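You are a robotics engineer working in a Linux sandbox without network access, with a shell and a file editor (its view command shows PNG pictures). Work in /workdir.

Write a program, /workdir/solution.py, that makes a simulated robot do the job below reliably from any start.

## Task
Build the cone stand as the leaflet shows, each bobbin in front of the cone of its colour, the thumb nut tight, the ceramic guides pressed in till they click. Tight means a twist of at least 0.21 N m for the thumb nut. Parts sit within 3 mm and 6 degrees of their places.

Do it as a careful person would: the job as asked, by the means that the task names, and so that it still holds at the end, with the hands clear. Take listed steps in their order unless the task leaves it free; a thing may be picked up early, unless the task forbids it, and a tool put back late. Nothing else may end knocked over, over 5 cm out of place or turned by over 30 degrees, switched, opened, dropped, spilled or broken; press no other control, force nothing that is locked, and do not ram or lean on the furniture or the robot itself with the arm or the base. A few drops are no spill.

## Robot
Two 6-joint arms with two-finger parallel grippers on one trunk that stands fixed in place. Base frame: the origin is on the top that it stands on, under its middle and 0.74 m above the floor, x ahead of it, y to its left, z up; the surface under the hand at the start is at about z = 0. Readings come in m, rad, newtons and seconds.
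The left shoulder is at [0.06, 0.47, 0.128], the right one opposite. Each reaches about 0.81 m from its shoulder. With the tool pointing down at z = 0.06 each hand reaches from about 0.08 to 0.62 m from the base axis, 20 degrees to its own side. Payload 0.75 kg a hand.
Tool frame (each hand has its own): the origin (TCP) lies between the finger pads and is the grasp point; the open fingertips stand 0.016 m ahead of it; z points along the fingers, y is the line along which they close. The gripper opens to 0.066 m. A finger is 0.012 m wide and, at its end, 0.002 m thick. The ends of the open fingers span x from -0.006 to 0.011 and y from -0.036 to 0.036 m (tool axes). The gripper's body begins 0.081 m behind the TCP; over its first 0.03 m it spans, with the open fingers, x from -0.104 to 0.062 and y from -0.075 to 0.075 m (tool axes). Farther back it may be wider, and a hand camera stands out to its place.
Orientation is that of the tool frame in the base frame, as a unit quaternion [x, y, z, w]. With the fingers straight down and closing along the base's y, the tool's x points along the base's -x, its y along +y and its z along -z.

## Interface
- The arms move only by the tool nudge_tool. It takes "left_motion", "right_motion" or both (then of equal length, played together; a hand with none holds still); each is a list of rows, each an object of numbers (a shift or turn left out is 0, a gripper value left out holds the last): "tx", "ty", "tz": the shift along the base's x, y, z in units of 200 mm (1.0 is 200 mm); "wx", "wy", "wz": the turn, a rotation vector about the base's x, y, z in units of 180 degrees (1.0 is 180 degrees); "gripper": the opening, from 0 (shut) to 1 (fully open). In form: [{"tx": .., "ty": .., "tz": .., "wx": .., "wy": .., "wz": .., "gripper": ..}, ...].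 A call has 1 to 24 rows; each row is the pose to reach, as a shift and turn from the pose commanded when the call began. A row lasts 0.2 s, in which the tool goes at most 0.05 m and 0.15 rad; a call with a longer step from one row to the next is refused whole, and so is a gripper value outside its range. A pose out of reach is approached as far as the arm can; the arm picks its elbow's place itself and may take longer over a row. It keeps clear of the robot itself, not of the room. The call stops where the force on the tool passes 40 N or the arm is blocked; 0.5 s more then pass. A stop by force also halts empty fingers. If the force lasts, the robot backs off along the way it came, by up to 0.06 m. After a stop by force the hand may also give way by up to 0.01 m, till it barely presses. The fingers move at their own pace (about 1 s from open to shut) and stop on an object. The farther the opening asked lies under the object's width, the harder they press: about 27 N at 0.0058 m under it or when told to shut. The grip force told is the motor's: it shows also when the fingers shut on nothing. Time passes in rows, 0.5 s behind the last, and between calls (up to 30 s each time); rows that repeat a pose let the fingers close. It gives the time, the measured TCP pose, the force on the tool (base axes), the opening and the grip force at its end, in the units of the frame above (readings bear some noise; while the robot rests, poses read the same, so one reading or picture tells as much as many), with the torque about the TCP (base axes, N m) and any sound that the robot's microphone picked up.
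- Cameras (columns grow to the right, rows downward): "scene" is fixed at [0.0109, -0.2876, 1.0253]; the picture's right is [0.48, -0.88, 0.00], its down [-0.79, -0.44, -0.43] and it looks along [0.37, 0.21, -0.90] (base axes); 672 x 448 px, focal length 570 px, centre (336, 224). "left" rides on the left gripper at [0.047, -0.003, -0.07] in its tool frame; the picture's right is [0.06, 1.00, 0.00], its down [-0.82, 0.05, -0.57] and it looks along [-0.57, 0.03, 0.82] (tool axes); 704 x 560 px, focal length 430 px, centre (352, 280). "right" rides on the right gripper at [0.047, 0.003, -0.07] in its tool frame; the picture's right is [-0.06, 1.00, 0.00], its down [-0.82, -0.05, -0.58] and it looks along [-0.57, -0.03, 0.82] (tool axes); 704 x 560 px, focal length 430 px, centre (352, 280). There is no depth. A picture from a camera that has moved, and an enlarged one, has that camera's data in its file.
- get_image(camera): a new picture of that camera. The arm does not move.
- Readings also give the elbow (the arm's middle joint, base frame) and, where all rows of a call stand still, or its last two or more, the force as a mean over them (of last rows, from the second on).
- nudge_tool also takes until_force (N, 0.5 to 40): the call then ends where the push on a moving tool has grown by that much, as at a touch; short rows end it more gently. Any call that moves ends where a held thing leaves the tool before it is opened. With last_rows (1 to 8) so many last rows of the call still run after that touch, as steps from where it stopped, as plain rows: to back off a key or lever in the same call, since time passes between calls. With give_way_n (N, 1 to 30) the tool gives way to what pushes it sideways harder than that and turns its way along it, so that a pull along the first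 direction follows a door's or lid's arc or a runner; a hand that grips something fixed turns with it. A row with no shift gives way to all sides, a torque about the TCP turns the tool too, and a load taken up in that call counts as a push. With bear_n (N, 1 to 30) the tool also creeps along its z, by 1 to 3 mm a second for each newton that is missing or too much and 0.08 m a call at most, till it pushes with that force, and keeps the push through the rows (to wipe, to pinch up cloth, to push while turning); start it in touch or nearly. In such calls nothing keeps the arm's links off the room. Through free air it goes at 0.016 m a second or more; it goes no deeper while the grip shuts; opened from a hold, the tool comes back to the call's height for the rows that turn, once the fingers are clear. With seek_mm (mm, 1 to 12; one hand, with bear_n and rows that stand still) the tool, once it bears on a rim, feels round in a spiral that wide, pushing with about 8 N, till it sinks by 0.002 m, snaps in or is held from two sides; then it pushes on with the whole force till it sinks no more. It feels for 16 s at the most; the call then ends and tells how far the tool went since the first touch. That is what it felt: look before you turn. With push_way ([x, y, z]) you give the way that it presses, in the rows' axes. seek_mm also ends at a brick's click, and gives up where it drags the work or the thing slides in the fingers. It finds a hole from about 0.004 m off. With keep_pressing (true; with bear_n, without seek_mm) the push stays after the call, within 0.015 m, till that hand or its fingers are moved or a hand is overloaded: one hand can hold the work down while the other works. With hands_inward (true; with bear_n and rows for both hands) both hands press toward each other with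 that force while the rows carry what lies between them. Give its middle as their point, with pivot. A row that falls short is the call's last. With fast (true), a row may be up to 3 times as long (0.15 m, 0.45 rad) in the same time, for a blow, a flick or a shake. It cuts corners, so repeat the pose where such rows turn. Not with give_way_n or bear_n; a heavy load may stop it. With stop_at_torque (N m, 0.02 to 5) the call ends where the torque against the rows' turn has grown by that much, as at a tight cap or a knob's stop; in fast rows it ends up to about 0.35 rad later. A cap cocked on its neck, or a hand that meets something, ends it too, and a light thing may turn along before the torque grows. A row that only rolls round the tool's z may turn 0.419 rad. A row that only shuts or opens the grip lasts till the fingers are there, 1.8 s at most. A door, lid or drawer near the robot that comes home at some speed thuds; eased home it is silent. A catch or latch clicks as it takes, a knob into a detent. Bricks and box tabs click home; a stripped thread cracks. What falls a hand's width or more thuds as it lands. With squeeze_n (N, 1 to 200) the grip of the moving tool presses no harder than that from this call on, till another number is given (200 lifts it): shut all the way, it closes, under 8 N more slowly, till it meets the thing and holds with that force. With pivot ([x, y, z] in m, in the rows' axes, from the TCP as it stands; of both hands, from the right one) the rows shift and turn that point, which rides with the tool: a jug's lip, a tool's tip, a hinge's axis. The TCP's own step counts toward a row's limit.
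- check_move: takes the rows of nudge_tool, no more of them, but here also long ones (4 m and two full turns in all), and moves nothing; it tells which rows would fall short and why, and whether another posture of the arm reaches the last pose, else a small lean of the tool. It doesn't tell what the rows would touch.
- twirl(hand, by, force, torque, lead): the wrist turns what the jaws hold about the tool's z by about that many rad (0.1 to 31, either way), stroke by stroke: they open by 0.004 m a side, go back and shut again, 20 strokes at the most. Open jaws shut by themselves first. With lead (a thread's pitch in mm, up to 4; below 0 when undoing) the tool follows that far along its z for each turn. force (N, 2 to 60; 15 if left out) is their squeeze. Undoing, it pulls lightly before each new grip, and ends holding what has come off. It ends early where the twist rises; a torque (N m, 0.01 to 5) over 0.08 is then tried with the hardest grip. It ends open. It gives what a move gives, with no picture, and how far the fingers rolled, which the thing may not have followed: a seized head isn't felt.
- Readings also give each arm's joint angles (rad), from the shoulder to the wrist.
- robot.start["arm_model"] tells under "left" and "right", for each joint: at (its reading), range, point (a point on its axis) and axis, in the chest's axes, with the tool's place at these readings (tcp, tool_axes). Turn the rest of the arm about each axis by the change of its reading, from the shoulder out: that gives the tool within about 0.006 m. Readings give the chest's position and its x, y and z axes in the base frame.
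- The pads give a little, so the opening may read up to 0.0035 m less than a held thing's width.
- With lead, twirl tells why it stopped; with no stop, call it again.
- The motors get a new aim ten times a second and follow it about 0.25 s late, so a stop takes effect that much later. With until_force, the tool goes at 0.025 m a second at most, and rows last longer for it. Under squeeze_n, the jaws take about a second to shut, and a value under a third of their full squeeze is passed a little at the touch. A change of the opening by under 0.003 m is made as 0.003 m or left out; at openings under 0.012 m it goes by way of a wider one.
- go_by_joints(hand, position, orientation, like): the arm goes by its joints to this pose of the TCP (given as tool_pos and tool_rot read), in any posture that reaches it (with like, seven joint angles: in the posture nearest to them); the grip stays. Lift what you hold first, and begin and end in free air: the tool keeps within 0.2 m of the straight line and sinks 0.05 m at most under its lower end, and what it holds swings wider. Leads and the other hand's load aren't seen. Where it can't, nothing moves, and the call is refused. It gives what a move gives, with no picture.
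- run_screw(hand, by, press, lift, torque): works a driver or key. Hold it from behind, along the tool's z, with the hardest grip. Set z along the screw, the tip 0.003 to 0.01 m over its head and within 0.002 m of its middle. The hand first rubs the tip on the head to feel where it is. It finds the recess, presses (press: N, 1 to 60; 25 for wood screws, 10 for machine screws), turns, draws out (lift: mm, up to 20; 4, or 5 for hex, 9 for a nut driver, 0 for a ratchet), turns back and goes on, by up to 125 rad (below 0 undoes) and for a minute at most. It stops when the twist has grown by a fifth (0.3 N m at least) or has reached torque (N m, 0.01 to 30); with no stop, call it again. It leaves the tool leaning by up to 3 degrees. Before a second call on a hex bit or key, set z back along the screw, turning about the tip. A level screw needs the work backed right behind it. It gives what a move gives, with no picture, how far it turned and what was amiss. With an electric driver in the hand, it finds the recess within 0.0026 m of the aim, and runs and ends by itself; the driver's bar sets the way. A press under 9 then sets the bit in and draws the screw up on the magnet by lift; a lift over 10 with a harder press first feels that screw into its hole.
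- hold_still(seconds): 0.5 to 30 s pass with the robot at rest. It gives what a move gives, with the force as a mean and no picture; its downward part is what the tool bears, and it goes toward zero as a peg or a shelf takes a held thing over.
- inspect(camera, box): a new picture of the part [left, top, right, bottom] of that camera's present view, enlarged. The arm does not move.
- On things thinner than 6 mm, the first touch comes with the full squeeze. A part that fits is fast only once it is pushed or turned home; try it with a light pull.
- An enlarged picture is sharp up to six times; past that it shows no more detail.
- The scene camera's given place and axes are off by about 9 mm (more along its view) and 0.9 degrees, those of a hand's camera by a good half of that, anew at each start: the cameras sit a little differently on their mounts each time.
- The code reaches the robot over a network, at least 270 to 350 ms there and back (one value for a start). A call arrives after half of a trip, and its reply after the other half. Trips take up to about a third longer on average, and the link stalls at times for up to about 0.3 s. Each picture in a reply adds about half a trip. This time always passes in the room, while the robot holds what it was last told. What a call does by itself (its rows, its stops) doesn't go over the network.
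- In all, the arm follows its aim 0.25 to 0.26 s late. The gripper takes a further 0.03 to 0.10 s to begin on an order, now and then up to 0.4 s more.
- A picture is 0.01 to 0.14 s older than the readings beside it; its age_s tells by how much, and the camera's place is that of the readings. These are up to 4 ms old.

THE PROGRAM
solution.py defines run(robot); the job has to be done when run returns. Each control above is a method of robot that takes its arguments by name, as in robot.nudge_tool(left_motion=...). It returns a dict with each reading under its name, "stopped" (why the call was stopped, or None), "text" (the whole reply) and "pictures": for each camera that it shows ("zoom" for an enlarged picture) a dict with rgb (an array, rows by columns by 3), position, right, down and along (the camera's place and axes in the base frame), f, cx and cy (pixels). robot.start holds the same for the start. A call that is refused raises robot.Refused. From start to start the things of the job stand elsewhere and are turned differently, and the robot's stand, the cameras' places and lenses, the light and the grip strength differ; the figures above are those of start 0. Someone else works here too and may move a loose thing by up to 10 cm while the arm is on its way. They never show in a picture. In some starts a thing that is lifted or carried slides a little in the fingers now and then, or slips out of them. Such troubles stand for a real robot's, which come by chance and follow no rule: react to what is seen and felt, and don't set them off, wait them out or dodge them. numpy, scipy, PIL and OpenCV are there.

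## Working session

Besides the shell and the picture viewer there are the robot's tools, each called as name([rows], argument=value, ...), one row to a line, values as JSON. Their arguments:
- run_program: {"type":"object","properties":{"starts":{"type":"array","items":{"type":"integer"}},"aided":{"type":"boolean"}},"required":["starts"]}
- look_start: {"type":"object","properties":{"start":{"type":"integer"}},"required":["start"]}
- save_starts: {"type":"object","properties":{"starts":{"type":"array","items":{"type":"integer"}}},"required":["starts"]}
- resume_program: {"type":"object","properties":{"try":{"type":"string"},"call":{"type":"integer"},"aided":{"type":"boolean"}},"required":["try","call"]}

Start 0 reads:
t: 0.0
left_tool_pos: [0.3463, 0.0769, 0.214]
left_tool_rot: [0.001, 1.0, 0.004, -0.003]
left_ft_force: [0.2, 0.2, 0.8]
left_torque: [0.04, 0.01, 0.02]
left_opening: 0.0661
left_grip_force: 0.1
left_joint angles: [0.941, 0.485, 0.0, 0.923, 0.002, 1.744, 0.939]
left_elbow: [0.173, 0.314, 0.366]
right_tool_pos: [0.3035, -0.1824, 0.2897]
right_tool_rot: [0.0, 1.0, -0.003, -0.003]
right_ft_force: [0.3, 0.1, -0.8]
right_torque: [0.03, -0.02, -0.01]
right_opening: 0.0661
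right_grip_force: 0.1
right_joint angles: [0.867, 0.091, 0.0, 1.25, 0.002, 1.81, 0.867]
right_elbow: [0.1159, -0.4042, 0.4209]
chest position: [0.0001, 0.0001, 0.1279]
chest axes: [[1.0, 0.0, 0.0], [0.0, 1.0, 0.0], [0.0, 0.0, 1.0]]
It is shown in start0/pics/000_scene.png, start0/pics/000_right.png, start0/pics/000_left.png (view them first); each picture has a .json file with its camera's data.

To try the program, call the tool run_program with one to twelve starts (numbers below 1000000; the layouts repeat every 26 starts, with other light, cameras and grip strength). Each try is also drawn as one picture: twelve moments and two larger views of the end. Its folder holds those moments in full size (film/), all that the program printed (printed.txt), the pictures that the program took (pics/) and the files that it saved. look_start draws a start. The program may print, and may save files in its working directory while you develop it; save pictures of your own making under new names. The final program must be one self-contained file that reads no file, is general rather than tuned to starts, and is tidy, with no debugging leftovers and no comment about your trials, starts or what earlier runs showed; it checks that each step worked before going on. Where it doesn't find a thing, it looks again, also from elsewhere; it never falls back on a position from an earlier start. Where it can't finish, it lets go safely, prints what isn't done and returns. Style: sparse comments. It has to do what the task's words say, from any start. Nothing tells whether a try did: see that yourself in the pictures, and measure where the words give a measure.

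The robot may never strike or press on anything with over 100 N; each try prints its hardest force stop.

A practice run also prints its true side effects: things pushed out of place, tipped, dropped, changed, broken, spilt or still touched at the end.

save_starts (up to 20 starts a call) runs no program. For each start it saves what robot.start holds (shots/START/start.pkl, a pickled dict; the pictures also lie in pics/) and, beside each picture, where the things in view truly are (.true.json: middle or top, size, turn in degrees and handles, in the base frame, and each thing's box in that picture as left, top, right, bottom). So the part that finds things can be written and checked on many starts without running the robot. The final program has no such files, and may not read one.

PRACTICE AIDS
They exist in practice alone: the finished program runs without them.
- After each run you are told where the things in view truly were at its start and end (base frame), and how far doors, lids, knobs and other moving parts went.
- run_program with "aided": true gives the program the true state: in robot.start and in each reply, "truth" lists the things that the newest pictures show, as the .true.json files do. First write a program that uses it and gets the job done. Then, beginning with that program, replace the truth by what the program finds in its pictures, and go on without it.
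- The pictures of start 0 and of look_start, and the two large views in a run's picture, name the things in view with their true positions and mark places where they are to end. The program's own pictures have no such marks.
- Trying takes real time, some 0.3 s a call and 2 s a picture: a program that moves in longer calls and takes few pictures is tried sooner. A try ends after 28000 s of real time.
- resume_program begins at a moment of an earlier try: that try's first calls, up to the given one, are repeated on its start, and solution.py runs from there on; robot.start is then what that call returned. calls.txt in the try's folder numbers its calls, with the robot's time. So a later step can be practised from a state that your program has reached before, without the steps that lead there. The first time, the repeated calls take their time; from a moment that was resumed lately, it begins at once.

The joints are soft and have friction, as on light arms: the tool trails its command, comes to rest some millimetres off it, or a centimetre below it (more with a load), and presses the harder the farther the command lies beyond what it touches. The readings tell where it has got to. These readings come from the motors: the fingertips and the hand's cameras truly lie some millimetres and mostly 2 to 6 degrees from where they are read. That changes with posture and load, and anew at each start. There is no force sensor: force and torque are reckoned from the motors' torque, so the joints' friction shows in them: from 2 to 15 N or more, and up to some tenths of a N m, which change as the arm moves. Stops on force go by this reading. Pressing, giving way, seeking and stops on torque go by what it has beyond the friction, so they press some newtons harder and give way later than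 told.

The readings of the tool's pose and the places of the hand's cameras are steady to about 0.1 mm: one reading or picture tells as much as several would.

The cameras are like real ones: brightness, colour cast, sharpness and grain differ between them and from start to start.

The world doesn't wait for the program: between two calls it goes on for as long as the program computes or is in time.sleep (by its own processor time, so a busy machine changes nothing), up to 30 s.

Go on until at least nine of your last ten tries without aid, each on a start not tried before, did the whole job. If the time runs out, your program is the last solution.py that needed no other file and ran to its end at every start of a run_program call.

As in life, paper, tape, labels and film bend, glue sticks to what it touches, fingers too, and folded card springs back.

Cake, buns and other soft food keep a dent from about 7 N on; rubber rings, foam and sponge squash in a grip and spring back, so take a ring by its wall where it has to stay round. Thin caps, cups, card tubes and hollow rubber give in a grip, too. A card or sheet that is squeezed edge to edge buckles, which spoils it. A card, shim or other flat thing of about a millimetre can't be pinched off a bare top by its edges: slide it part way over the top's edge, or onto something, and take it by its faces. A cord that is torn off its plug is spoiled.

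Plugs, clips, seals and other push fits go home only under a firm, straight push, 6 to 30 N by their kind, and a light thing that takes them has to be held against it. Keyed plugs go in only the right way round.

```bash
cd /workdir; ls -laR . | head -50; cat start0/pics/*.json; nproc; free -g; python3 -V; pip list 2>/dev/null
```

```text
.:
total 16
drwxr-xr-x  4 agent agent 4096 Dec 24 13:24 .
drwxr-xr-x 22 root  root  4096 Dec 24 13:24 ..
drwxr-xr-x  2 agent agent 4096 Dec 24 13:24 pics
drwxr-xr-x  3 agent agent 4096 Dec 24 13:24 start0

./pics:
total 8
drwxr-xr-x 2 agent agent 4096 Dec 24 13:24 .
drwxr-xr-x 4 agent agent 4096 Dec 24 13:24 ..

./start0:
total 12
drwxr-xr-x 3 agent agent 4096 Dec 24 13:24 .
drwxr-xr-x 4 agent agent 4096 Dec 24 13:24 ..
drwxr-xr-x 2 agent agent 4096 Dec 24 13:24 pics

./start0/pics:
total 1436
drwxr-xr-x 2 agent agent   4096 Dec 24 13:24 .
drwxr-xr-x 3 agent agent   4096 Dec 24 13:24 ..
-rw-r--r-- 1 agent agent    198 Jan  1  1970 000_left.json
-rw-r--r-- 1 agent agent 502776 Jan  1  1970 000_left.png
-rw-r--r-- 1 agent agent    201 Jan  1  1970 000_right.json
-rw-r--r-- 1 agent agent 509818 Jan  1  1970 000_right.png
-rw-r--r-- 1 agent agent    199 Jan  1  1970 000_scene.json
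-rw-r--r-- 1 agent agent 433791 Jan  1  1970 000_scene.png
{"position": [0.2989, 0.0734, 0.2841], "right": [-0.0573, 0.9983, 0.0099], "down": [0.8208, 0.0415, 0.5698], "along": [0.5683, 0.0408, -0.8218], "f": 430.0, "cx": 352.0, "cy": 280.0, "age_s": 0.046}{"position": [0.2561, -0.1795, 0.3599], "right": [0.0596, 0.9982, -0.0065], "down": [0.8205, -0.0453, 0.5699], "along": [0.5686, -0.0393, -0.8216], "f": 430.0, "cx": 352.0, "cy": 280.0, "age_s": 0.046}{"position": [0.0109, -0.2876, 1.0253], "right": [0.4836, -0.8753, 0.0], "down": [-0.7912, -0.4371, -0.4277], "along": [0.3744, 0.2069, -0.9039], "f": 570.2, "cx": 336.0, "cy": 224.0, "age_s": 0.066}2
               total        used        free      shared  buff/cache   available
Mem:               3           0           3           0           0           3
Swap:              0           0           0
Python 3.13.15
```

View /workdir/start0/pics/000_scene.png

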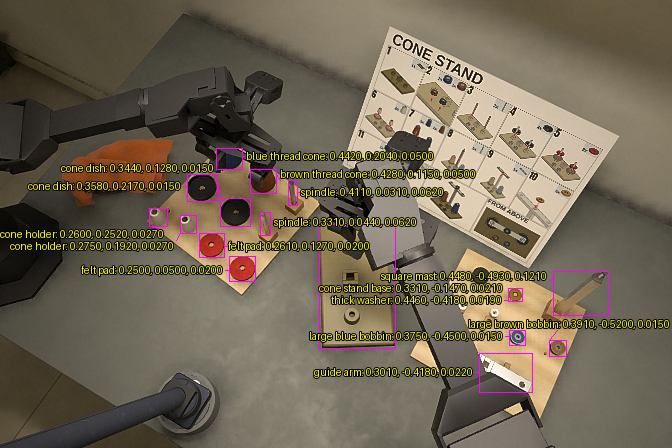

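View /workdir/start0/pics/000_right.png

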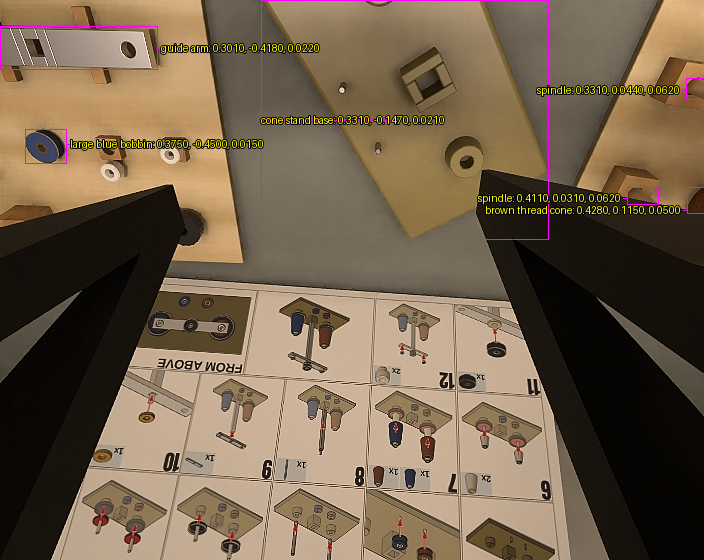

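View /workdir/start0/pics/000_left.png

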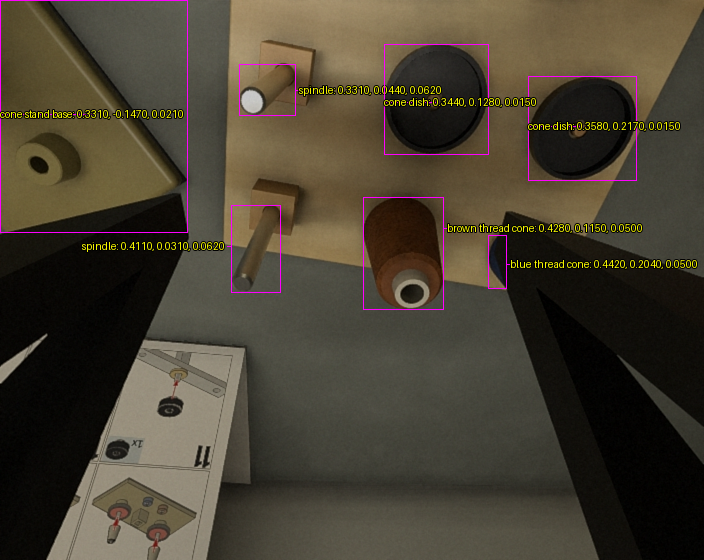

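save_starts(starts=[0,1,2,3,4,5,6,7,8,9,10,11,12,13,14,15,16,17,18,19])

```text
shots/0: start.pkl, pics/000_scene.true.json, pics/000_right.true.json, pics/000_left.true.json
shots/1: start.pkl, pics/000_scene.true.json, pics/000_right.true.json, pics/000_left.true.json
shots/2: start.pkl, pics/000_scene.true.json, pics/000_right.true.json, pics/000_left.true.json
shots/3: start.pkl, pics/000_scene.true.json, pics/000_right.true.json, pics/000_left.true.json
shots/4: start.pkl, pics/000_scene.true.json, pics/000_right.true.json, pics/000_left.true.json
shots/5: start.pkl, pics/000_scene.true.json, pics/000_right.true.json, pics/000_left.true.json
shots/6: start.pkl, pics/000_scene.true.json, pics/000_right.true.json, pics/000_left.true.json
shots/7: start.pkl, pics/000_scene.true.json, pics/000_right.true.json, pics/000_left.true.json
shots/8: start.pkl, pics/000_scene.true.json, pics/000_right.true.json, pics/000_left.true.json
shots/9: start.pkl, pics/000_scene.true.json, pics/000_right.true.json, pics/000_left.true.json
shots/10: start.pkl, pics/000_scene.true.json, pics/000_right.true.json, pics/000_left.true.json
shots/11: start.pkl, pics/000_scene.true.json, pics/000_right.true.json, pics/000_left.true.json
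shots/12: start.pkl, pics/000_scene.true.json, pics/000_right.true.json, pics/000_left.true.json
shots/13: start.pkl, pics/000_scene.true.json, pics/000_right.true.json, pics/000_left.true.json
shots/14: start.pkl, pics/000_scene.true.json, pics/000_right.true.json, pics/000_left.true.json
shots/15: start.pkl, pics/000_scene.true.json, pics/000_right.true.json, pics/000_left.true.json
shots/16: start.pkl, pics/000_scene.true.json, pics/000_right.true.json, pics/000_left.true.json
shots/17: start.pkl, pics/000_scene.true.json, pics/000_right.true.json, pics/000_left.true.json
shots/18: start.pkl, pics/000_scene.true.json, pics/000_right.true.json, pics/000_left.true.json
shots/19: start.pkl, pics/000_scene.true.json, pics/000_right.true.json, pics/000_left.true.json
```

```bash
cd /workdir; ls -R shots | head -30; cat shots/0/pics/*scene.true.json; python3 -c "
import numpy, scipy, cv2, PIL; print(numpy.__version__, scipy.__version__, cv2.__version__, PIL.__version__)"
```

```text
shots:
0
1
10
11
12
13
14
15
16
17
18
19
2
3
4
5
6
7
8
9

shots/0:
pics
start.pkl

shots/0/pics:
000_left.json
000_left.png
000_left.true.json
{"time_s": 0.0, "things": [{"name": "cone stand base", "centre": [0.331, -0.147, 0.021], "size": [0.24, 0.13, 0.042], "yaw": 31.0, "tilt": 0, "foot_top_z": [0.0, 0.042], "box": [319, 224, 395, 348]}, {"name": "square mast", "centre": [0.448, -0.493, 0.121], "size": [0.014, 0.014, 0.225], "yaw": -92.0, "tilt": 0, "foot_top_z": [0.009, 0.234], "box": [553, 271, 608, 315]}, {"name": "spindle", "centre": [0.331, 0.044, 0.062], "size": [0.01, 0.01, 0.105], "yaw": 81.0, "tilt": 0, "foot_top_z": [0.009, 0.114], "box": [260, 212, 270, 235]}, {"name": "cone dish", "centre": [0.358, 0.217, 0.015], "size": [0.058, 0.058, 0.011], "yaw": 81.0, "tilt": 0, "foot_top_z":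 [0.009, 0.02], "box": [187, 174, 217, 201]}, {"name": "felt pad", "centre": [0.261, 0.127, 0.02], "size": [0.048, 0.048, 0.006], "yaw": 81.0, "tilt": 0, "foot_top_z": [0.017, 0.023], "box": [199, 233, 224, 257]}, {"name": "cone holder", "centre": [0.26, 0.252, 0.027], "size": [0.028, 0.028, 0.036], "yaw": 110.0, "tilt": 0, "foot_top_z": [0.009, 0.045], "box": [149, 208, 167, 226]}, {"name": "brown thread cone", "centre": [0.428, 0.115, 0.05], "size": [0.05, 0.05, 0.082], "yaw": 81.0, "tilt": 0, "foot_top_z": [0.009, 0.091], "box": [250, 169, 276, 193]}, {"name": "large brown bobbin", "centre": [0.391, -0.52, 0.015], "size": [0.026, 0.026, 0.011], "yaw": 176.0, "tilt": 0, "foot_top_z": [0.009, 0.02], "box": [549, 340, 566, 356]}, {"name": "spindle", "centre": [0.411, 0.031, 0.062], "size": [0.01, 0.01, 0.105], "yaw": 81.0, "tilt": 0, "foot_top_z": [0.009, 0.114], "box": [288, 180, 297, 205]}, {"name": "cone dish", "centre": [0.344, 0.128, 0.015], "size": [0.058, 0.058, 0.011], "yaw": 81.0, "tilt": 0, "foot_top_z": [0.009, 0.02], "box": [220, 198, 250, 226]}, {"name": "felt pad", "centre": [0.25, 0.05, 0.02], "size": [0.048, 0.048, 0.006], "yaw": 81.0, "tilt": 0, "foot_top_z": [0.017, 0.023], "box": [229, 256, 255, 281]}, {"name": "cone holder", "centre": [0.275, 0.192, 0.027], "size": [0.028, 0.028, 0.036], "yaw": 81.0, "tilt": 0, "foot_top_z": [0.009, 0.045], "box": [180, 215, 196, 233]}, {"name": "blue thread cone", "centre": [0.442, 0.204, 0.05], "size": [0.05, 0.05, 0.082], "yaw": 81.0, "tilt": 0, "foot_top_z": [0.009, 0.091], "box": [216, 148, 242, 169]}, {"name": "large blue bobbin", "centre": [0.375, -0.45, 0.015], "size": [0.026, 0.026, 0.011], "yaw": 88.0, "tilt": 0, "foot_top_z": [0.009, 0.02], "box": [509, 330, 525, 345]}, {"name": "guide arm", "centre": [0.301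, -0.418, 0.022], "size": [0.164, 0.024, 0.009], "yaw": -92.0, "tilt": 0, "foot_top_z": [0.017, 0.026], "box": [479, 353, 532, 392]}, {"name": "thick washer", "centre": [0.446, -0.418, 0.019], "size": [0.024, 0.024, 0.004], "yaw": 88.0, "tilt": 0, "foot_top_z": [0.017, 0.021], "box": [508, 288, 522, 301]}]}2.3.5 1.16.1 4.12.0 12.3.0
```

```bash
cd /workdir; python3 -c "
import pickle, numpy as np
d=pickle.load(open('shots/0/start.pkl','rb'))
for k,v in d.items():
    if k=='pictures':
        for c,p in v.items(): print(c,{kk:(vv if kk!='rgb' else vv.shape) for kk,vv in p.items()})
    else: print(repr(k),repr(v))
"
python3 - <<'E'
import json,glob
for s in range(20):
    T={}
    for c in ['scene','left','right']:
        for t in json.load(open(f'/workdir/shots/{s}/pics/000_{c}.true.json'))['things']:
            T[(t['name'],tuple(t['centre']))]=t
    print('--',s)
    for k in sorted(T):
        t=T[k]
        if s<3 or 'base' in t['name'] or 'mast' in t['name']: print({a:b for a,b in t.items() if a!='box'})
E
```

```text
'stopped' None
'text' 't: 0.0\nleft_tool_pos: [0.3463, 0.0769, 0.214]\nleft_tool_rot: [0.001, 1.0, 0.004, -0.003]\nleft_ft_force: [0.2, 0.2, 0.8]\nleft_torque: [0.04, 0.01, 0.02]\nleft_opening: 0.0661\nleft_grip_force: 0.1\nleft_joint angles: [0.941, 0.485, 0.0, 0.923, 0.002, 1.744, 0.939]\nleft_elbow: [0.173, 0.314, 0.366]\nright_tool_pos: [0.3035, -0.1824, 0.2897]\nright_tool_rot: [0.0, 1.0, -0.003, -0.003]\nright_ft_force: [0.3, 0.1, -0.8]\nright_torque: [0.03, -0.02, -0.01]\nright_opening: 0.0661\nright_grip_force: 0.1\nright_joint angles: [0.867, 0.091, 0.0, 1.25, 0.002, 1.81, 0.867]\nright_elbow: [0.1159, -0.4042, 0.4209]\nchest position: [0.0001, 0.0001, 0.1279]\nchest axes: [[1.0, 0.0, 0.0], [0.0, 1.0, 0.0], [0.0, 0.0, 1.0]]'
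't' 0.0
'left_tool_pos' [0.3463, 0.0769, 0.214]
'left_tool_rot' [0.001, 1.0, 0.004, -0.003]
'left_ft_force' [0.2, 0.2, 0.8]
'left_torque' [0.04, 0.01, 0.02]
'left_opening' 0.0661
'left_grip_force' 0.1
'left_joint angles' [0.941, 0.485, 0.0, 0.923, 0.002, 1.744, 0.939]
'left_elbow' [0.173, 0.314, 0.366]
'right_tool_pos' [0.3035, -0.1824, 0.2897]
'right_tool_rot' [0.0, 1.0, -0.003, -0.003]
'right_ft_force' [0.3, 0.1, -0.8]
'right_torque' [0.03, -0.02, -0.01]
'right_opening' 0.0661
'right_grip_force' 0.1
'right_joint angles' [0.867, 0.091, 0.0, 1.25, 0.002, 1.81, 0.867]
'right_elbow' [0.1159, -0.4042, 0.4209]
'chest position' [0.0001, 0.0001, 0.1279]
'chest axes' [[1.0, 0.0, 0.0], [0.0, 1.0, 0.0], [0.0, 0.0, 1.0]]
scene {'position': array([ 0.0109, -0.2876,  1.0253]), 'right': array([ 0.4836, -0.8753,  0.    ]), 'down': array([-0.7912, -0.4371, -0.4277]), 'along': array([ 0.3744,  0.2069, -0.9039]), 'f': 570.2, 'cx': 336.0, 'cy': 224.0, 'age_s': 0.066, 'rgb': (448, 672, 3)}
right {'position': array([ 0.2561, -0.1795,  0.3599]), 'right': array([ 0.0596,  0.9982, -0.0065]), 'down': array([ 0.8205, -0.0453,  0.5699]), 'along': array([ 0.5686, -0.0393, -0.8216]), 'f': 430.0, 'cx': 352.0, 'cy': 280.0, 'age_s': 0.046, 'rgb': (560, 704, 3)}
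left {'position': array([0.2989, 0.0734, 0.2841]), 'right': array([-0.0573,  0.9983,  0.0099]), 'down': array([0.8208, 0.0415, 0.5698]), 'along': array([ 0.5683,  0.0408, -0.8218]), 'f': 430.0, 'cx': 352.0, 'cy': 280.0, 'age_s': 0.046, 'rgb': (560, 704, 3)}
'arm_model' {'left': {'at': [0.94143, 0.4859, 0.0, 0.92345, 0.00122, 1.74393, 0.93846], 'range': [[-3.05433, 3.05433], [-1.81514, 1.22173], [0.0, 0.0], [0.03491, 3.10669], [-3.05433, 3.05433], [-1.8326, 2.19911], [-3.05433, 3.05433]], 'point': [[0.06, 0.47, -0.048], [0.06, 0.47, 0.0], [0.06, 0.47, 0.0], [0.1735, 0.3142, 0.2375], [0.2897, 0.1546, 0.2697], [0.3478, 0.0748, 0.2857], [0.3469, 0.0757, 0.181]], 'axis': [[0.0, 0.0, -1.0], [0.8084, 0.5887, 0.0], [0.0, 0.0, 0.0], [0.8084, 0.5887, 0.0], [-0.581, 0.7979, -0.1608], [0.8085, 0.5885, -0.0013], [0.0079, -0.0087, 0.9999]], 'slides': [False, False, False, False, False, False, False], 'tcp': [0.3463, 0.0766, 0.086], 'tool_axes': [[-1.0, 0.0024, 0.0071], [0.0024, 1.0, 0.0087], [-0.0071, 0.0087, -0.9999]]}, 'right': {'at': [0.86778, 0.09146, 0.0, 1.25, 0.00087, 1.8106, 0.86673], 'range': [[-3.05433, 3.05433], [-1.81514, 1.22173], [0.0, 0.0], [0.03491, 3.10669], [-3.05433, 3.05433], [-1.8326, 2.19911], [-3.05433, 3.05433]], 'point': [[0.06, -0.47, -0.048], [0.06, -0.47, 0.0], [0.06, -0.47, 0.0], [0.116, -0.4039, 0.2933], [0.242, -0.2553, 0.3388], [0.3049, -0.181, 0.3616], [0.3042, -0.1818, 0.2568]], 'axis': [[0.0, 0.0, 1.0], [-0.7629, 0.6465, 0.0], [0.0, 0.0, 0.0], [-0.7629, 0.6465, 0.0], [0.6296, 0.7429, 0.2274], [-0.763, 0.6464, 0.0009], [-0.0074, -0.0073, -0.9999]], 'slides': [False, False, False, False, False, False, False], 'tcp': [0.3035, -0.1825, 0.1618], 'tool_axes': [[-1.0, -0.0005, 0.0066], [-0.0006, 1.0, -0.0073], [-0.0066, -0.0073, -1.0]]}}
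-- 0
{'name': 'blue thread cone', 'centre': [0.442, 0.204, 0.05], 'size': [0.05, 0.05, 0.082], 'yaw': 81.0, 'tilt': 0, 'foot_top_z': [0.009, 0.091]}
{'name': 'brown thread cone', 'centre': [0.428, 0.115, 0.05], 'size': [0.05, 0.05, 0.082], 'yaw': 81.0, 'tilt': 0, 'foot_top_z': [0.009, 0.091]}
{'name': 'cone dish', 'centre': [0.344, 0.128, 0.015], 'size': [0.058, 0.058, 0.011], 'yaw': 81.0, 'tilt': 0, 'foot_top_z': [0.009, 0.02]}
{'name': 'cone dish', 'centre': [0.358, 0.217, 0.015], 'size': [0.058, 0.058, 0.011], 'yaw': 81.0, 'tilt': 0, 'foot_top_z': [0.009, 0.02]}
{'name': 'cone holder', 'centre': [0.26, 0.252, 0.027], 'size': [0.028, 0.028, 0.036], 'yaw': 110.0, 'tilt': 0, 'foot_top_z': [0.009, 0.045]}
{'name': 'cone holder', 'centre': [0.275, 0.192, 0.027], 'size': [0.028, 0.028, 0.036], 'yaw': 81.0, 'tilt': 0, 'foot_top_z': [0.009, 0.045]}
{'name': 'cone stand base', 'centre': [0.331, -0.147, 0.021], 'size': [0.24, 0.13, 0.042], 'yaw': 31.0, 'tilt': 0, 'foot_top_z': [0.0, 0.042]}
{'name': 'felt pad', 'centre': [0.25, 0.05, 0.02], 'size': [0.048, 0.048, 0.006], 'yaw': 81.0, 'tilt': 0, 'foot_top_z': [0.017, 0.023]}
{'name': 'felt pad', 'centre': [0.261, 0.127, 0.02], 'size': [0.048, 0.048, 0.006], 'yaw': 81.0, 'tilt': 0, 'foot_top_z': [0.017, 0.023]}
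{'name': 'guide arm', 'centre': [0.301, -0.418, 0.022], 'size': [0.164, 0.024, 0.009], 'yaw': -92.0, 'tilt': 0, 'foot_top_z': [0.017, 0.026]}
{'name': 'large blue bobbin', 'centre': [0.375, -0.45, 0.015], 'size': [0.026, 0.026, 0.011], 'yaw': 88.0, 'tilt': 0, 'foot_top_z': [0.009, 0.02]}
{'name': 'large brown bobbin', 'centre': [0.391, -0.52, 0.015], 'size': [0.026, 0.026, 0.011], 'yaw': 176.0, 'tilt': 0, 'foot_top_z': [0.009, 0.02]}
{'name': 'spindle', 'centre': [0.331, 0.044, 0.062], 'size': [0.01, 0.01, 0.105], 'yaw': 81.0, 'tilt': 0, 'foot_top_z': [0.009, 0.114]}
{'name': 'spindle', 'centre': [0.411, 0.031, 0.062], 'size': [0.01, 0.01, 0.105], 'yaw': 81.0, 'tilt': 0, 'foot_top_z': [0.009, 0.114]}
{'name': 'square mast', 'centre': [0.448, -0.493, 0.121], 'size': [0.014, 0.014, 0.225], 'yaw': -92.0, 'tilt': 0, 'foot_top_z': [0.009, 0.234]}
{'name': 'thick washer', 'centre': [0.446, -0.418, 0.019], 'size': [0.024, 0.024, 0.004], 'yaw': 88.0, 'tilt': 0, 'foot_top_z': [0.017, 0.021]}
-- 1
{'name': 'blue thread cone', 'centre': [0.466, 0.261, 0.05], 'size': [0.05, 0.05, 0.082], 'yaw': -20.0, 'tilt': 0, 'foot_top_z': [0.009, 0.091]}
{'name': 'brown thread cone', 'centre': [0.442, 0.138, 0.05], 'size': [0.05, 0.05, 0.082], 'yaw': 87.0, 'tilt': 0, 'foot_top_z': [0.009, 0.091]}
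{'name': 'cone dish', 'centre': [0.357, 0.142, 0.015], 'size': [0.058, 0.058, 0.011], 'yaw': 87.0, 'tilt': 0, 'foot_top_z': [0.009, 0.02]}
{'name': 'cone dish', 'centre': [0.361, 0.232, 0.015], 'size': [0.058, 0.058, 0.011], 'yaw': 87.0, 'tilt': 0, 'foot_top_z': [0.009, 0.02]}
{'name': 'cone holder', 'centre': [0.284, 0.255, 0.027], 'size': [0.028, 0.028, 0.036], 'yaw': 87.0, 'tilt': 0, 'foot_top_z': [0.009, 0.045]}
{'name': 'cone holder', 'centre': [0.417, 0.199, 0.027], 'size': [0.028, 0.028, 0.036], 'yaw': 3.0, 'tilt': 0, 'foot_top_z': [0.009, 0.045]}
{'name': 'cone stand base', 'centre': [0.346, -0.155, 0.021], 'size': [0.24, 0.13, 0.042], 'yaw': -151.0, 'tilt': 0, 'foot_top_z': [0.0, 0.042]}
{'name': 'felt pad', 'centre': [0.271, 0.055, 0.02], 'size': [0.048, 0.048, 0.006], 'yaw': 87.0, 'tilt': 0, 'foot_top_z': [0.017, 0.023]}
{'name': 'felt pad', 'centre': [0.274, 0.133, 0.02], 'size': [0.048, 0.048, 0.006], 'yaw': 87.0, 'tilt': 0, 'foot_top_z': [0.017, 0.023]}
{'name': 'guide arm', 'centre': [0.302, -0.42, 0.022], 'size': [0.164, 0.024, 0.009], 'yaw': -85.0, 'tilt': 0, 'foot_top_z': [0.017, 0.026]}
{'name': 'large blue bobbin', 'centre': [0.379, -0.443, 0.015], 'size': [0.026, 0.026, 0.011], 'yaw': 95.0, 'tilt': 0, 'foot_top_z': [0.009, 0.02]}
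{'name': 'large brown bobbin', 'centre': [0.384, -0.498, 0.015], 'size': [0.026, 0.026, 0.011], 'yaw': 95.0, 'tilt': 0, 'foot_top_z': [0.009, 0.02]}
{'name': 'spindle', 'centre': [0.353, 0.057, 0.062], 'size': [0.01, 0.01, 0.105], 'yaw': 87.0, 'tilt': 0, 'foot_top_z': [0.009, 0.114]}
{'name': 'spindle', 'centre': [0.433, 0.053, 0.062], 'size': [0.01, 0.01, 0.105], 'yaw': 87.0, 'tilt': 0, 'foot_top_z': [0.009, 0.114]}
{'name': 'square mast', 'centre': [0.457, -0.477, 0.121], 'size': [0.014, 0.014, 0.225], 'yaw': -85.0, 'tilt': 0, 'foot_top_z': [0.009, 0.234]}
{'name': 'thick washer', 'centre': [0.446, -0.403, 0.019], 'size': [0.024, 0.024, 0.004], 'yaw': 95.0, 'tilt': 0, 'foot_top_z': [0.017, 0.021]}
-- 2
{'name': 'blue thread cone', 'centre': [0.44, 0.315, 0.05], 'size': [0.05, 0.05, 0.082], 'yaw': 90.0, 'tilt': 0, 'foot_top_z': [0.009, 0.091]}
{'name': 'brown thread cone', 'centre': [0.44, 0.225, 0.05], 'size': [0.05, 0.05, 0.082], 'yaw': 90.0, 'tilt': 0, 'foot_top_z': [0.009, 0.091]}
{'name': 'cone dish', 'centre': [0.355, 0.225, 0.015], 'size': [0.058, 0.058, 0.011], 'yaw': 90.0, 'tilt': 0, 'foot_top_z': [0.009, 0.02]}
{'name': 'cone dish', 'centre': [0.355, 0.315, 0.015], 'size': [0.058, 0.058, 0.011], 'yaw': 90.0, 'tilt': 0, 'foot_top_z': [0.009, 0.02]}
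{'name': 'cone holder', 'centre': [0.274, 0.391, 0.011], 'size': [0.028, 0.028, 0.036], 'yaw': -33.0, 'tilt': 97, 'foot_top_z': [-0.008, 0.03]}
{'name': 'cone holder', 'centre': [0.277, 0.278, 0.027], 'size': [0.028, 0.028, 0.036], 'yaw': 90.0, 'tilt': 0, 'foot_top_z': [0.009, 0.045]}
{'name': 'cone stand base', 'centre': [0.367, -0.016, 0.021], 'size': [0.24, 0.13, 0.042], 'yaw': 22.0, 'tilt': 0, 'foot_top_z': [0.0, 0.042]}
{'name': 'felt pad', 'centre': [0.273, 0.134, 0.02], 'size': [0.048, 0.048, 0.006], 'yaw': 90.0, 'tilt': 0, 'foot_top_z': [0.017, 0.023]}
{'name': 'felt pad', 'centre': [0.273, 0.212, 0.02], 'size': [0.048, 0.048, 0.006], 'yaw': 90.0, 'tilt': 0, 'foot_top_z': [0.017, 0.023]}
{'name': 'guide arm', 'centre': [0.297, -0.3, 0.022], 'size': [0.164, 0.024, 0.009], 'yaw': -96.0, 'tilt': 0, 'foot_top_z': [0.017, 0.026]}
{'name': 'large blue bobbin', 'centre': [0.355, -0.324, 0.015], 'size': [0.026, 0.026, 0.011], 'yaw': -10.0, 'tilt': 0, 'foot_top_z': [0.009, 0.02]}
{'name': 'large brown bobbin', 'centre': [0.363, -0.392, 0.015], 'size': [0.026, 0.026, 0.011], 'yaw': 84.0, 'tilt': 0, 'foot_top_z': [0.009, 0.02]}
{'name': 'spindle', 'centre': [0.355, 0.14, 0.062], 'size': [0.01, 0.01, 0.105], 'yaw': 90.0, 'tilt': 0, 'foot_top_z': [0.009, 0.114]}
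{'name': 'spindle', 'centre': [0.435, 0.14, 0.062], 'size': [0.01, 0.01, 0.105], 'yaw': 90.0, 'tilt': 0, 'foot_top_z': [0.009, 0.114]}
{'name': 'square mast', 'centre': [0.439, -0.385, 0.121], 'size': [0.014, 0.014, 0.225], 'yaw': -96.0, 'tilt': 0, 'foot_top_z': [0.009, 0.234]}
{'name': 'thick washer', 'centre': [0.442, -0.31, 0.019], 'size': [0.024, 0.024, 0.004], 'yaw': 84.0, 'tilt': 0, 'foot_top_z': [0.017, 0.021]}
-- 3
{'name': 'cone stand base', 'centre': [0.403, -0.11, 0.021], 'size': [0.24, 0.13, 0.042], 'yaw': -95.0, 'tilt': 0, 'foot_top_z': [0.0, 0.042]}
{'name': 'square mast', 'centre': [0.445, -0.459, 0.121], 'size': [0.014, 0.014, 0.225], 'yaw': -90.0, 'tilt': 0, 'foot_top_z': [0.009, 0.234]}
-- 4
{'name': 'cone stand base', 'centre': [0.37, -0.153, 0.021], 'size': [0.24, 0.13, 0.042], 'yaw': 44.0, 'tilt': 0, 'foot_top_z': [0.0, 0.042]}
{'name': 'square mast', 'centre': [0.444, -0.5, 0.121], 'size': [0.014, 0.014, 0.225], 'yaw': -93.0, 'tilt': 0, 'foot_top_z': [0.009, 0.234]}
-- 5
{'name': 'cone stand base', 'centre': [0.357, -0.152, 0.021], 'size': [0.24, 0.13, 0.042], 'yaw': 6.0, 'tilt': 0, 'foot_top_z': [0.0, 0.042]}
{'name': 'square mast', 'centre': [0.424, -0.476, 0.121], 'size': [0.014, 0.014, 0.225], 'yaw': -91.0, 'tilt': 0, 'foot_top_z': [0.009, 0.234]}
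-- 6
{'name': 'cone stand base', 'centre': [0.337, -0.045, 0.021], 'size': [0.24, 0.13, 0.042], 'yaw': 20.0, 'tilt': 0, 'foot_top_z': [0.0, 0.042]}
{'name': 'square mast', 'centre': [0.449, -0.396, 0.121], 'size': [0.014, 0.014, 0.225], 'yaw': -90.0, 'tilt': 0, 'foot_top_z': [0.009, 0.234]}
-- 7
{'name': 'cone stand base', 'centre': [0.341, -0.158, 0.021], 'size': [0.24, 0.13, 0.042], 'yaw': 93.0, 'tilt': 0, 'foot_top_z': [0.0, 0.042]}
{'name': 'square mast', 'centre': [0.422, -0.505, 0.121], 'size': [0.014, 0.014, 0.225], 'yaw': -94.0, 'tilt': 0, 'foot_top_z': [0.009, 0.234]}
-- 8
{'name': 'cone stand base', 'centre': [0.318, -0.109, 0.021], 'size': [0.24, 0.13, 0.042], 'yaw': -89.0, 'tilt': 0, 'foot_top_z': [0.0, 0.042]}
{'name': 'square mast', 'centre': [0.428, -0.453, 0.121], 'size': [0.014, 0.014, 0.225], 'yaw': -94.0, 'tilt': 0, 'foot_top_z': [0.009, 0.234]}
-- 9
{'name': 'cone stand base', 'centre': [0.341, -0.068, 0.021], 'size': [0.24, 0.13, 0.042], 'yaw': -92.0, 'tilt': 0, 'foot_top_z': [0.0, 0.042]}
{'name': 'square mast', 'centre': [0.435, -0.4, 0.121], 'size': [0.014, 0.014, 0.225], 'yaw': -90.0, 'tilt': 0, 'foot_top_z': [0.009, 0.234]}
-- 10
{'name': 'cone stand base', 'centre': [0.321, -0.152, 0.021], 'size': [0.24, 0.13, 0.042], 'yaw': -99.0, 'tilt': 0, 'foot_top_z': [0.0, 0.042]}
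{'name': 'square mast', 'centre': [0.449, -0.509, 0.121], 'size': [0.014, 0.014, 0.225], 'yaw': -91.0, 'tilt': 0, 'foot_top_z': [0.009, 0.234]}
-- 11
{'name': 'cone stand base', 'centre': [0.35, -0.132, 0.021], 'size': [0.24, 0.13, 0.042], 'yaw': 9.0, 'tilt': 0, 'foot_top_z': [0.0, 0.042]}
{'name': 'square mast', 'centre': [0.435, -0.492, 0.121], 'size': [0.014, 0.014, 0.225], 'yaw': -82.0, 'tilt': 0, 'foot_top_z': [0.009, 0.234]}
-- 12
{'name': 'cone stand base', 'centre': [0.361, -0.199, 0.021], 'size': [0.24, 0.13, 0.042], 'yaw': 173.0, 'tilt': 0, 'foot_top_z': [0.0, 0.042]}
{'name': 'square mast', 'centre': [0.449, -0.505, 0.121], 'size': [0.014, 0.014, 0.225], 'yaw': -89.0, 'tilt': 0, 'foot_top_z': [0.009, 0.234]}
-- 13
{'name': 'cone stand base', 'centre': [0.37, -0.066, 0.021], 'size': [0.24, 0.13, 0.042], 'yaw': -178.0, 'tilt': 0, 'foot_top_z': [0.0, 0.042]}
{'name': 'square mast', 'centre': [0.436, -0.397, 0.121], 'size': [0.014, 0.014, 0.225], 'yaw': -93.0, 'tilt': 0, 'foot_top_z': [0.009, 0.234]}
-- 14
{'name': 'cone stand base', 'centre': [0.31, -0.004, 0.021], 'size': [0.24, 0.13, 0.042], 'yaw': 51.0, 'tilt': 0, 'foot_top_z': [0.0, 0.042]}
{'name': 'square mast', 'centre': [0.435, -0.35, 0.121], 'size': [0.014, 0.014, 0.225], 'yaw': -90.0, 'tilt': 0, 'foot_top_z': [0.009, 0.234]}
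-- 15
{'name': 'cone stand base', 'centre': [0.314, -0.116, 0.021], 'size': [0.24, 0.13, 0.042], 'yaw': -23.0, 'tilt': 0, 'foot_top_z': [0.0, 0.042]}
{'name': 'square mast', 'centre': [0.453, -0.441, 0.121], 'size': [0.014, 0.014, 0.225], 'yaw': -69.0, 'tilt': 0, 'foot_top_z': [0.009, 0.234]}
-- 16
{'name': 'cone stand base', 'centre': [0.319, -0.08, 0.021], 'size': [0.24, 0.13, 0.042], 'yaw': -156.0, 'tilt': 0, 'foot_top_z': [0.0, 0.042]}
{'name': 'square mast', 'centre': [0.429, -0.401, 0.121], 'size': [0.014, 0.014, 0.225], 'yaw': -87.0, 'tilt': 0, 'foot_top_z': [0.009, 0.234]}
-- 17
{'name': 'cone stand base', 'centre': [0.313, -0.063, 0.021], 'size': [0.24, 0.13, 0.042], 'yaw': -54.0, 'tilt': 0, 'foot_top_z': [0.0, 0.042]}
{'name': 'square mast', 'centre': [0.435, -0.4, 0.121], 'size': [0.014, 0.014, 0.225], 'yaw': -90.0, 'tilt': 0, 'foot_top_z': [0.009, 0.234]}
-- 18
{'name': 'cone stand base', 'centre': [0.363, -0.111, 0.021], 'size': [0.24, 0.13, 0.042], 'yaw': 180.0, 'tilt': 0, 'foot_top_z': [0.0, 0.042]}
{'name': 'square mast', 'centre': [0.436, -0.39, 0.121], 'size': [0.014, 0.014, 0.225], 'yaw': -79.0, 'tilt': 0, 'foot_top_z': [0.009, 0.234]}
-- 19
{'name': 'cone stand base', 'centre': [0.325, -0.089, 0.021], 'size': [0.24, 0.13, 0.042], 'yaw': -96.0, 'tilt': 0, 'foot_top_z': [0.0, 0.042]}
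{'name': 'square mast', 'centre': [0.431, -0.433, 0.121], 'size': [0.014, 0.014, 0.225], 'yaw': -85.0, 'tilt': 0, 'foot_top_z': [0.009, 0.234]}
```

```bash
cd /workdir; mkdir -p v; python3 - <<'E'
import cv2,numpy as np
for g in range(0,20,6):
    ims=[cv2.imread(f'shots/{s}/pics/000_scene.png') for s in range(g,min(g+6,20))]
    for i,im in enumerate(ims): cv2.putText(im,str(g+i),(5,25),0,1,(0,255,0),2)
    while len(ims)<6: ims.append(ims[0]*0)
    cv2.imwrite(f'v/sc{g}.png',np.vstack([np.hstack(ims[i:i+2]) for i in (0,2,4)]))
E
```

```text
(no output)
```

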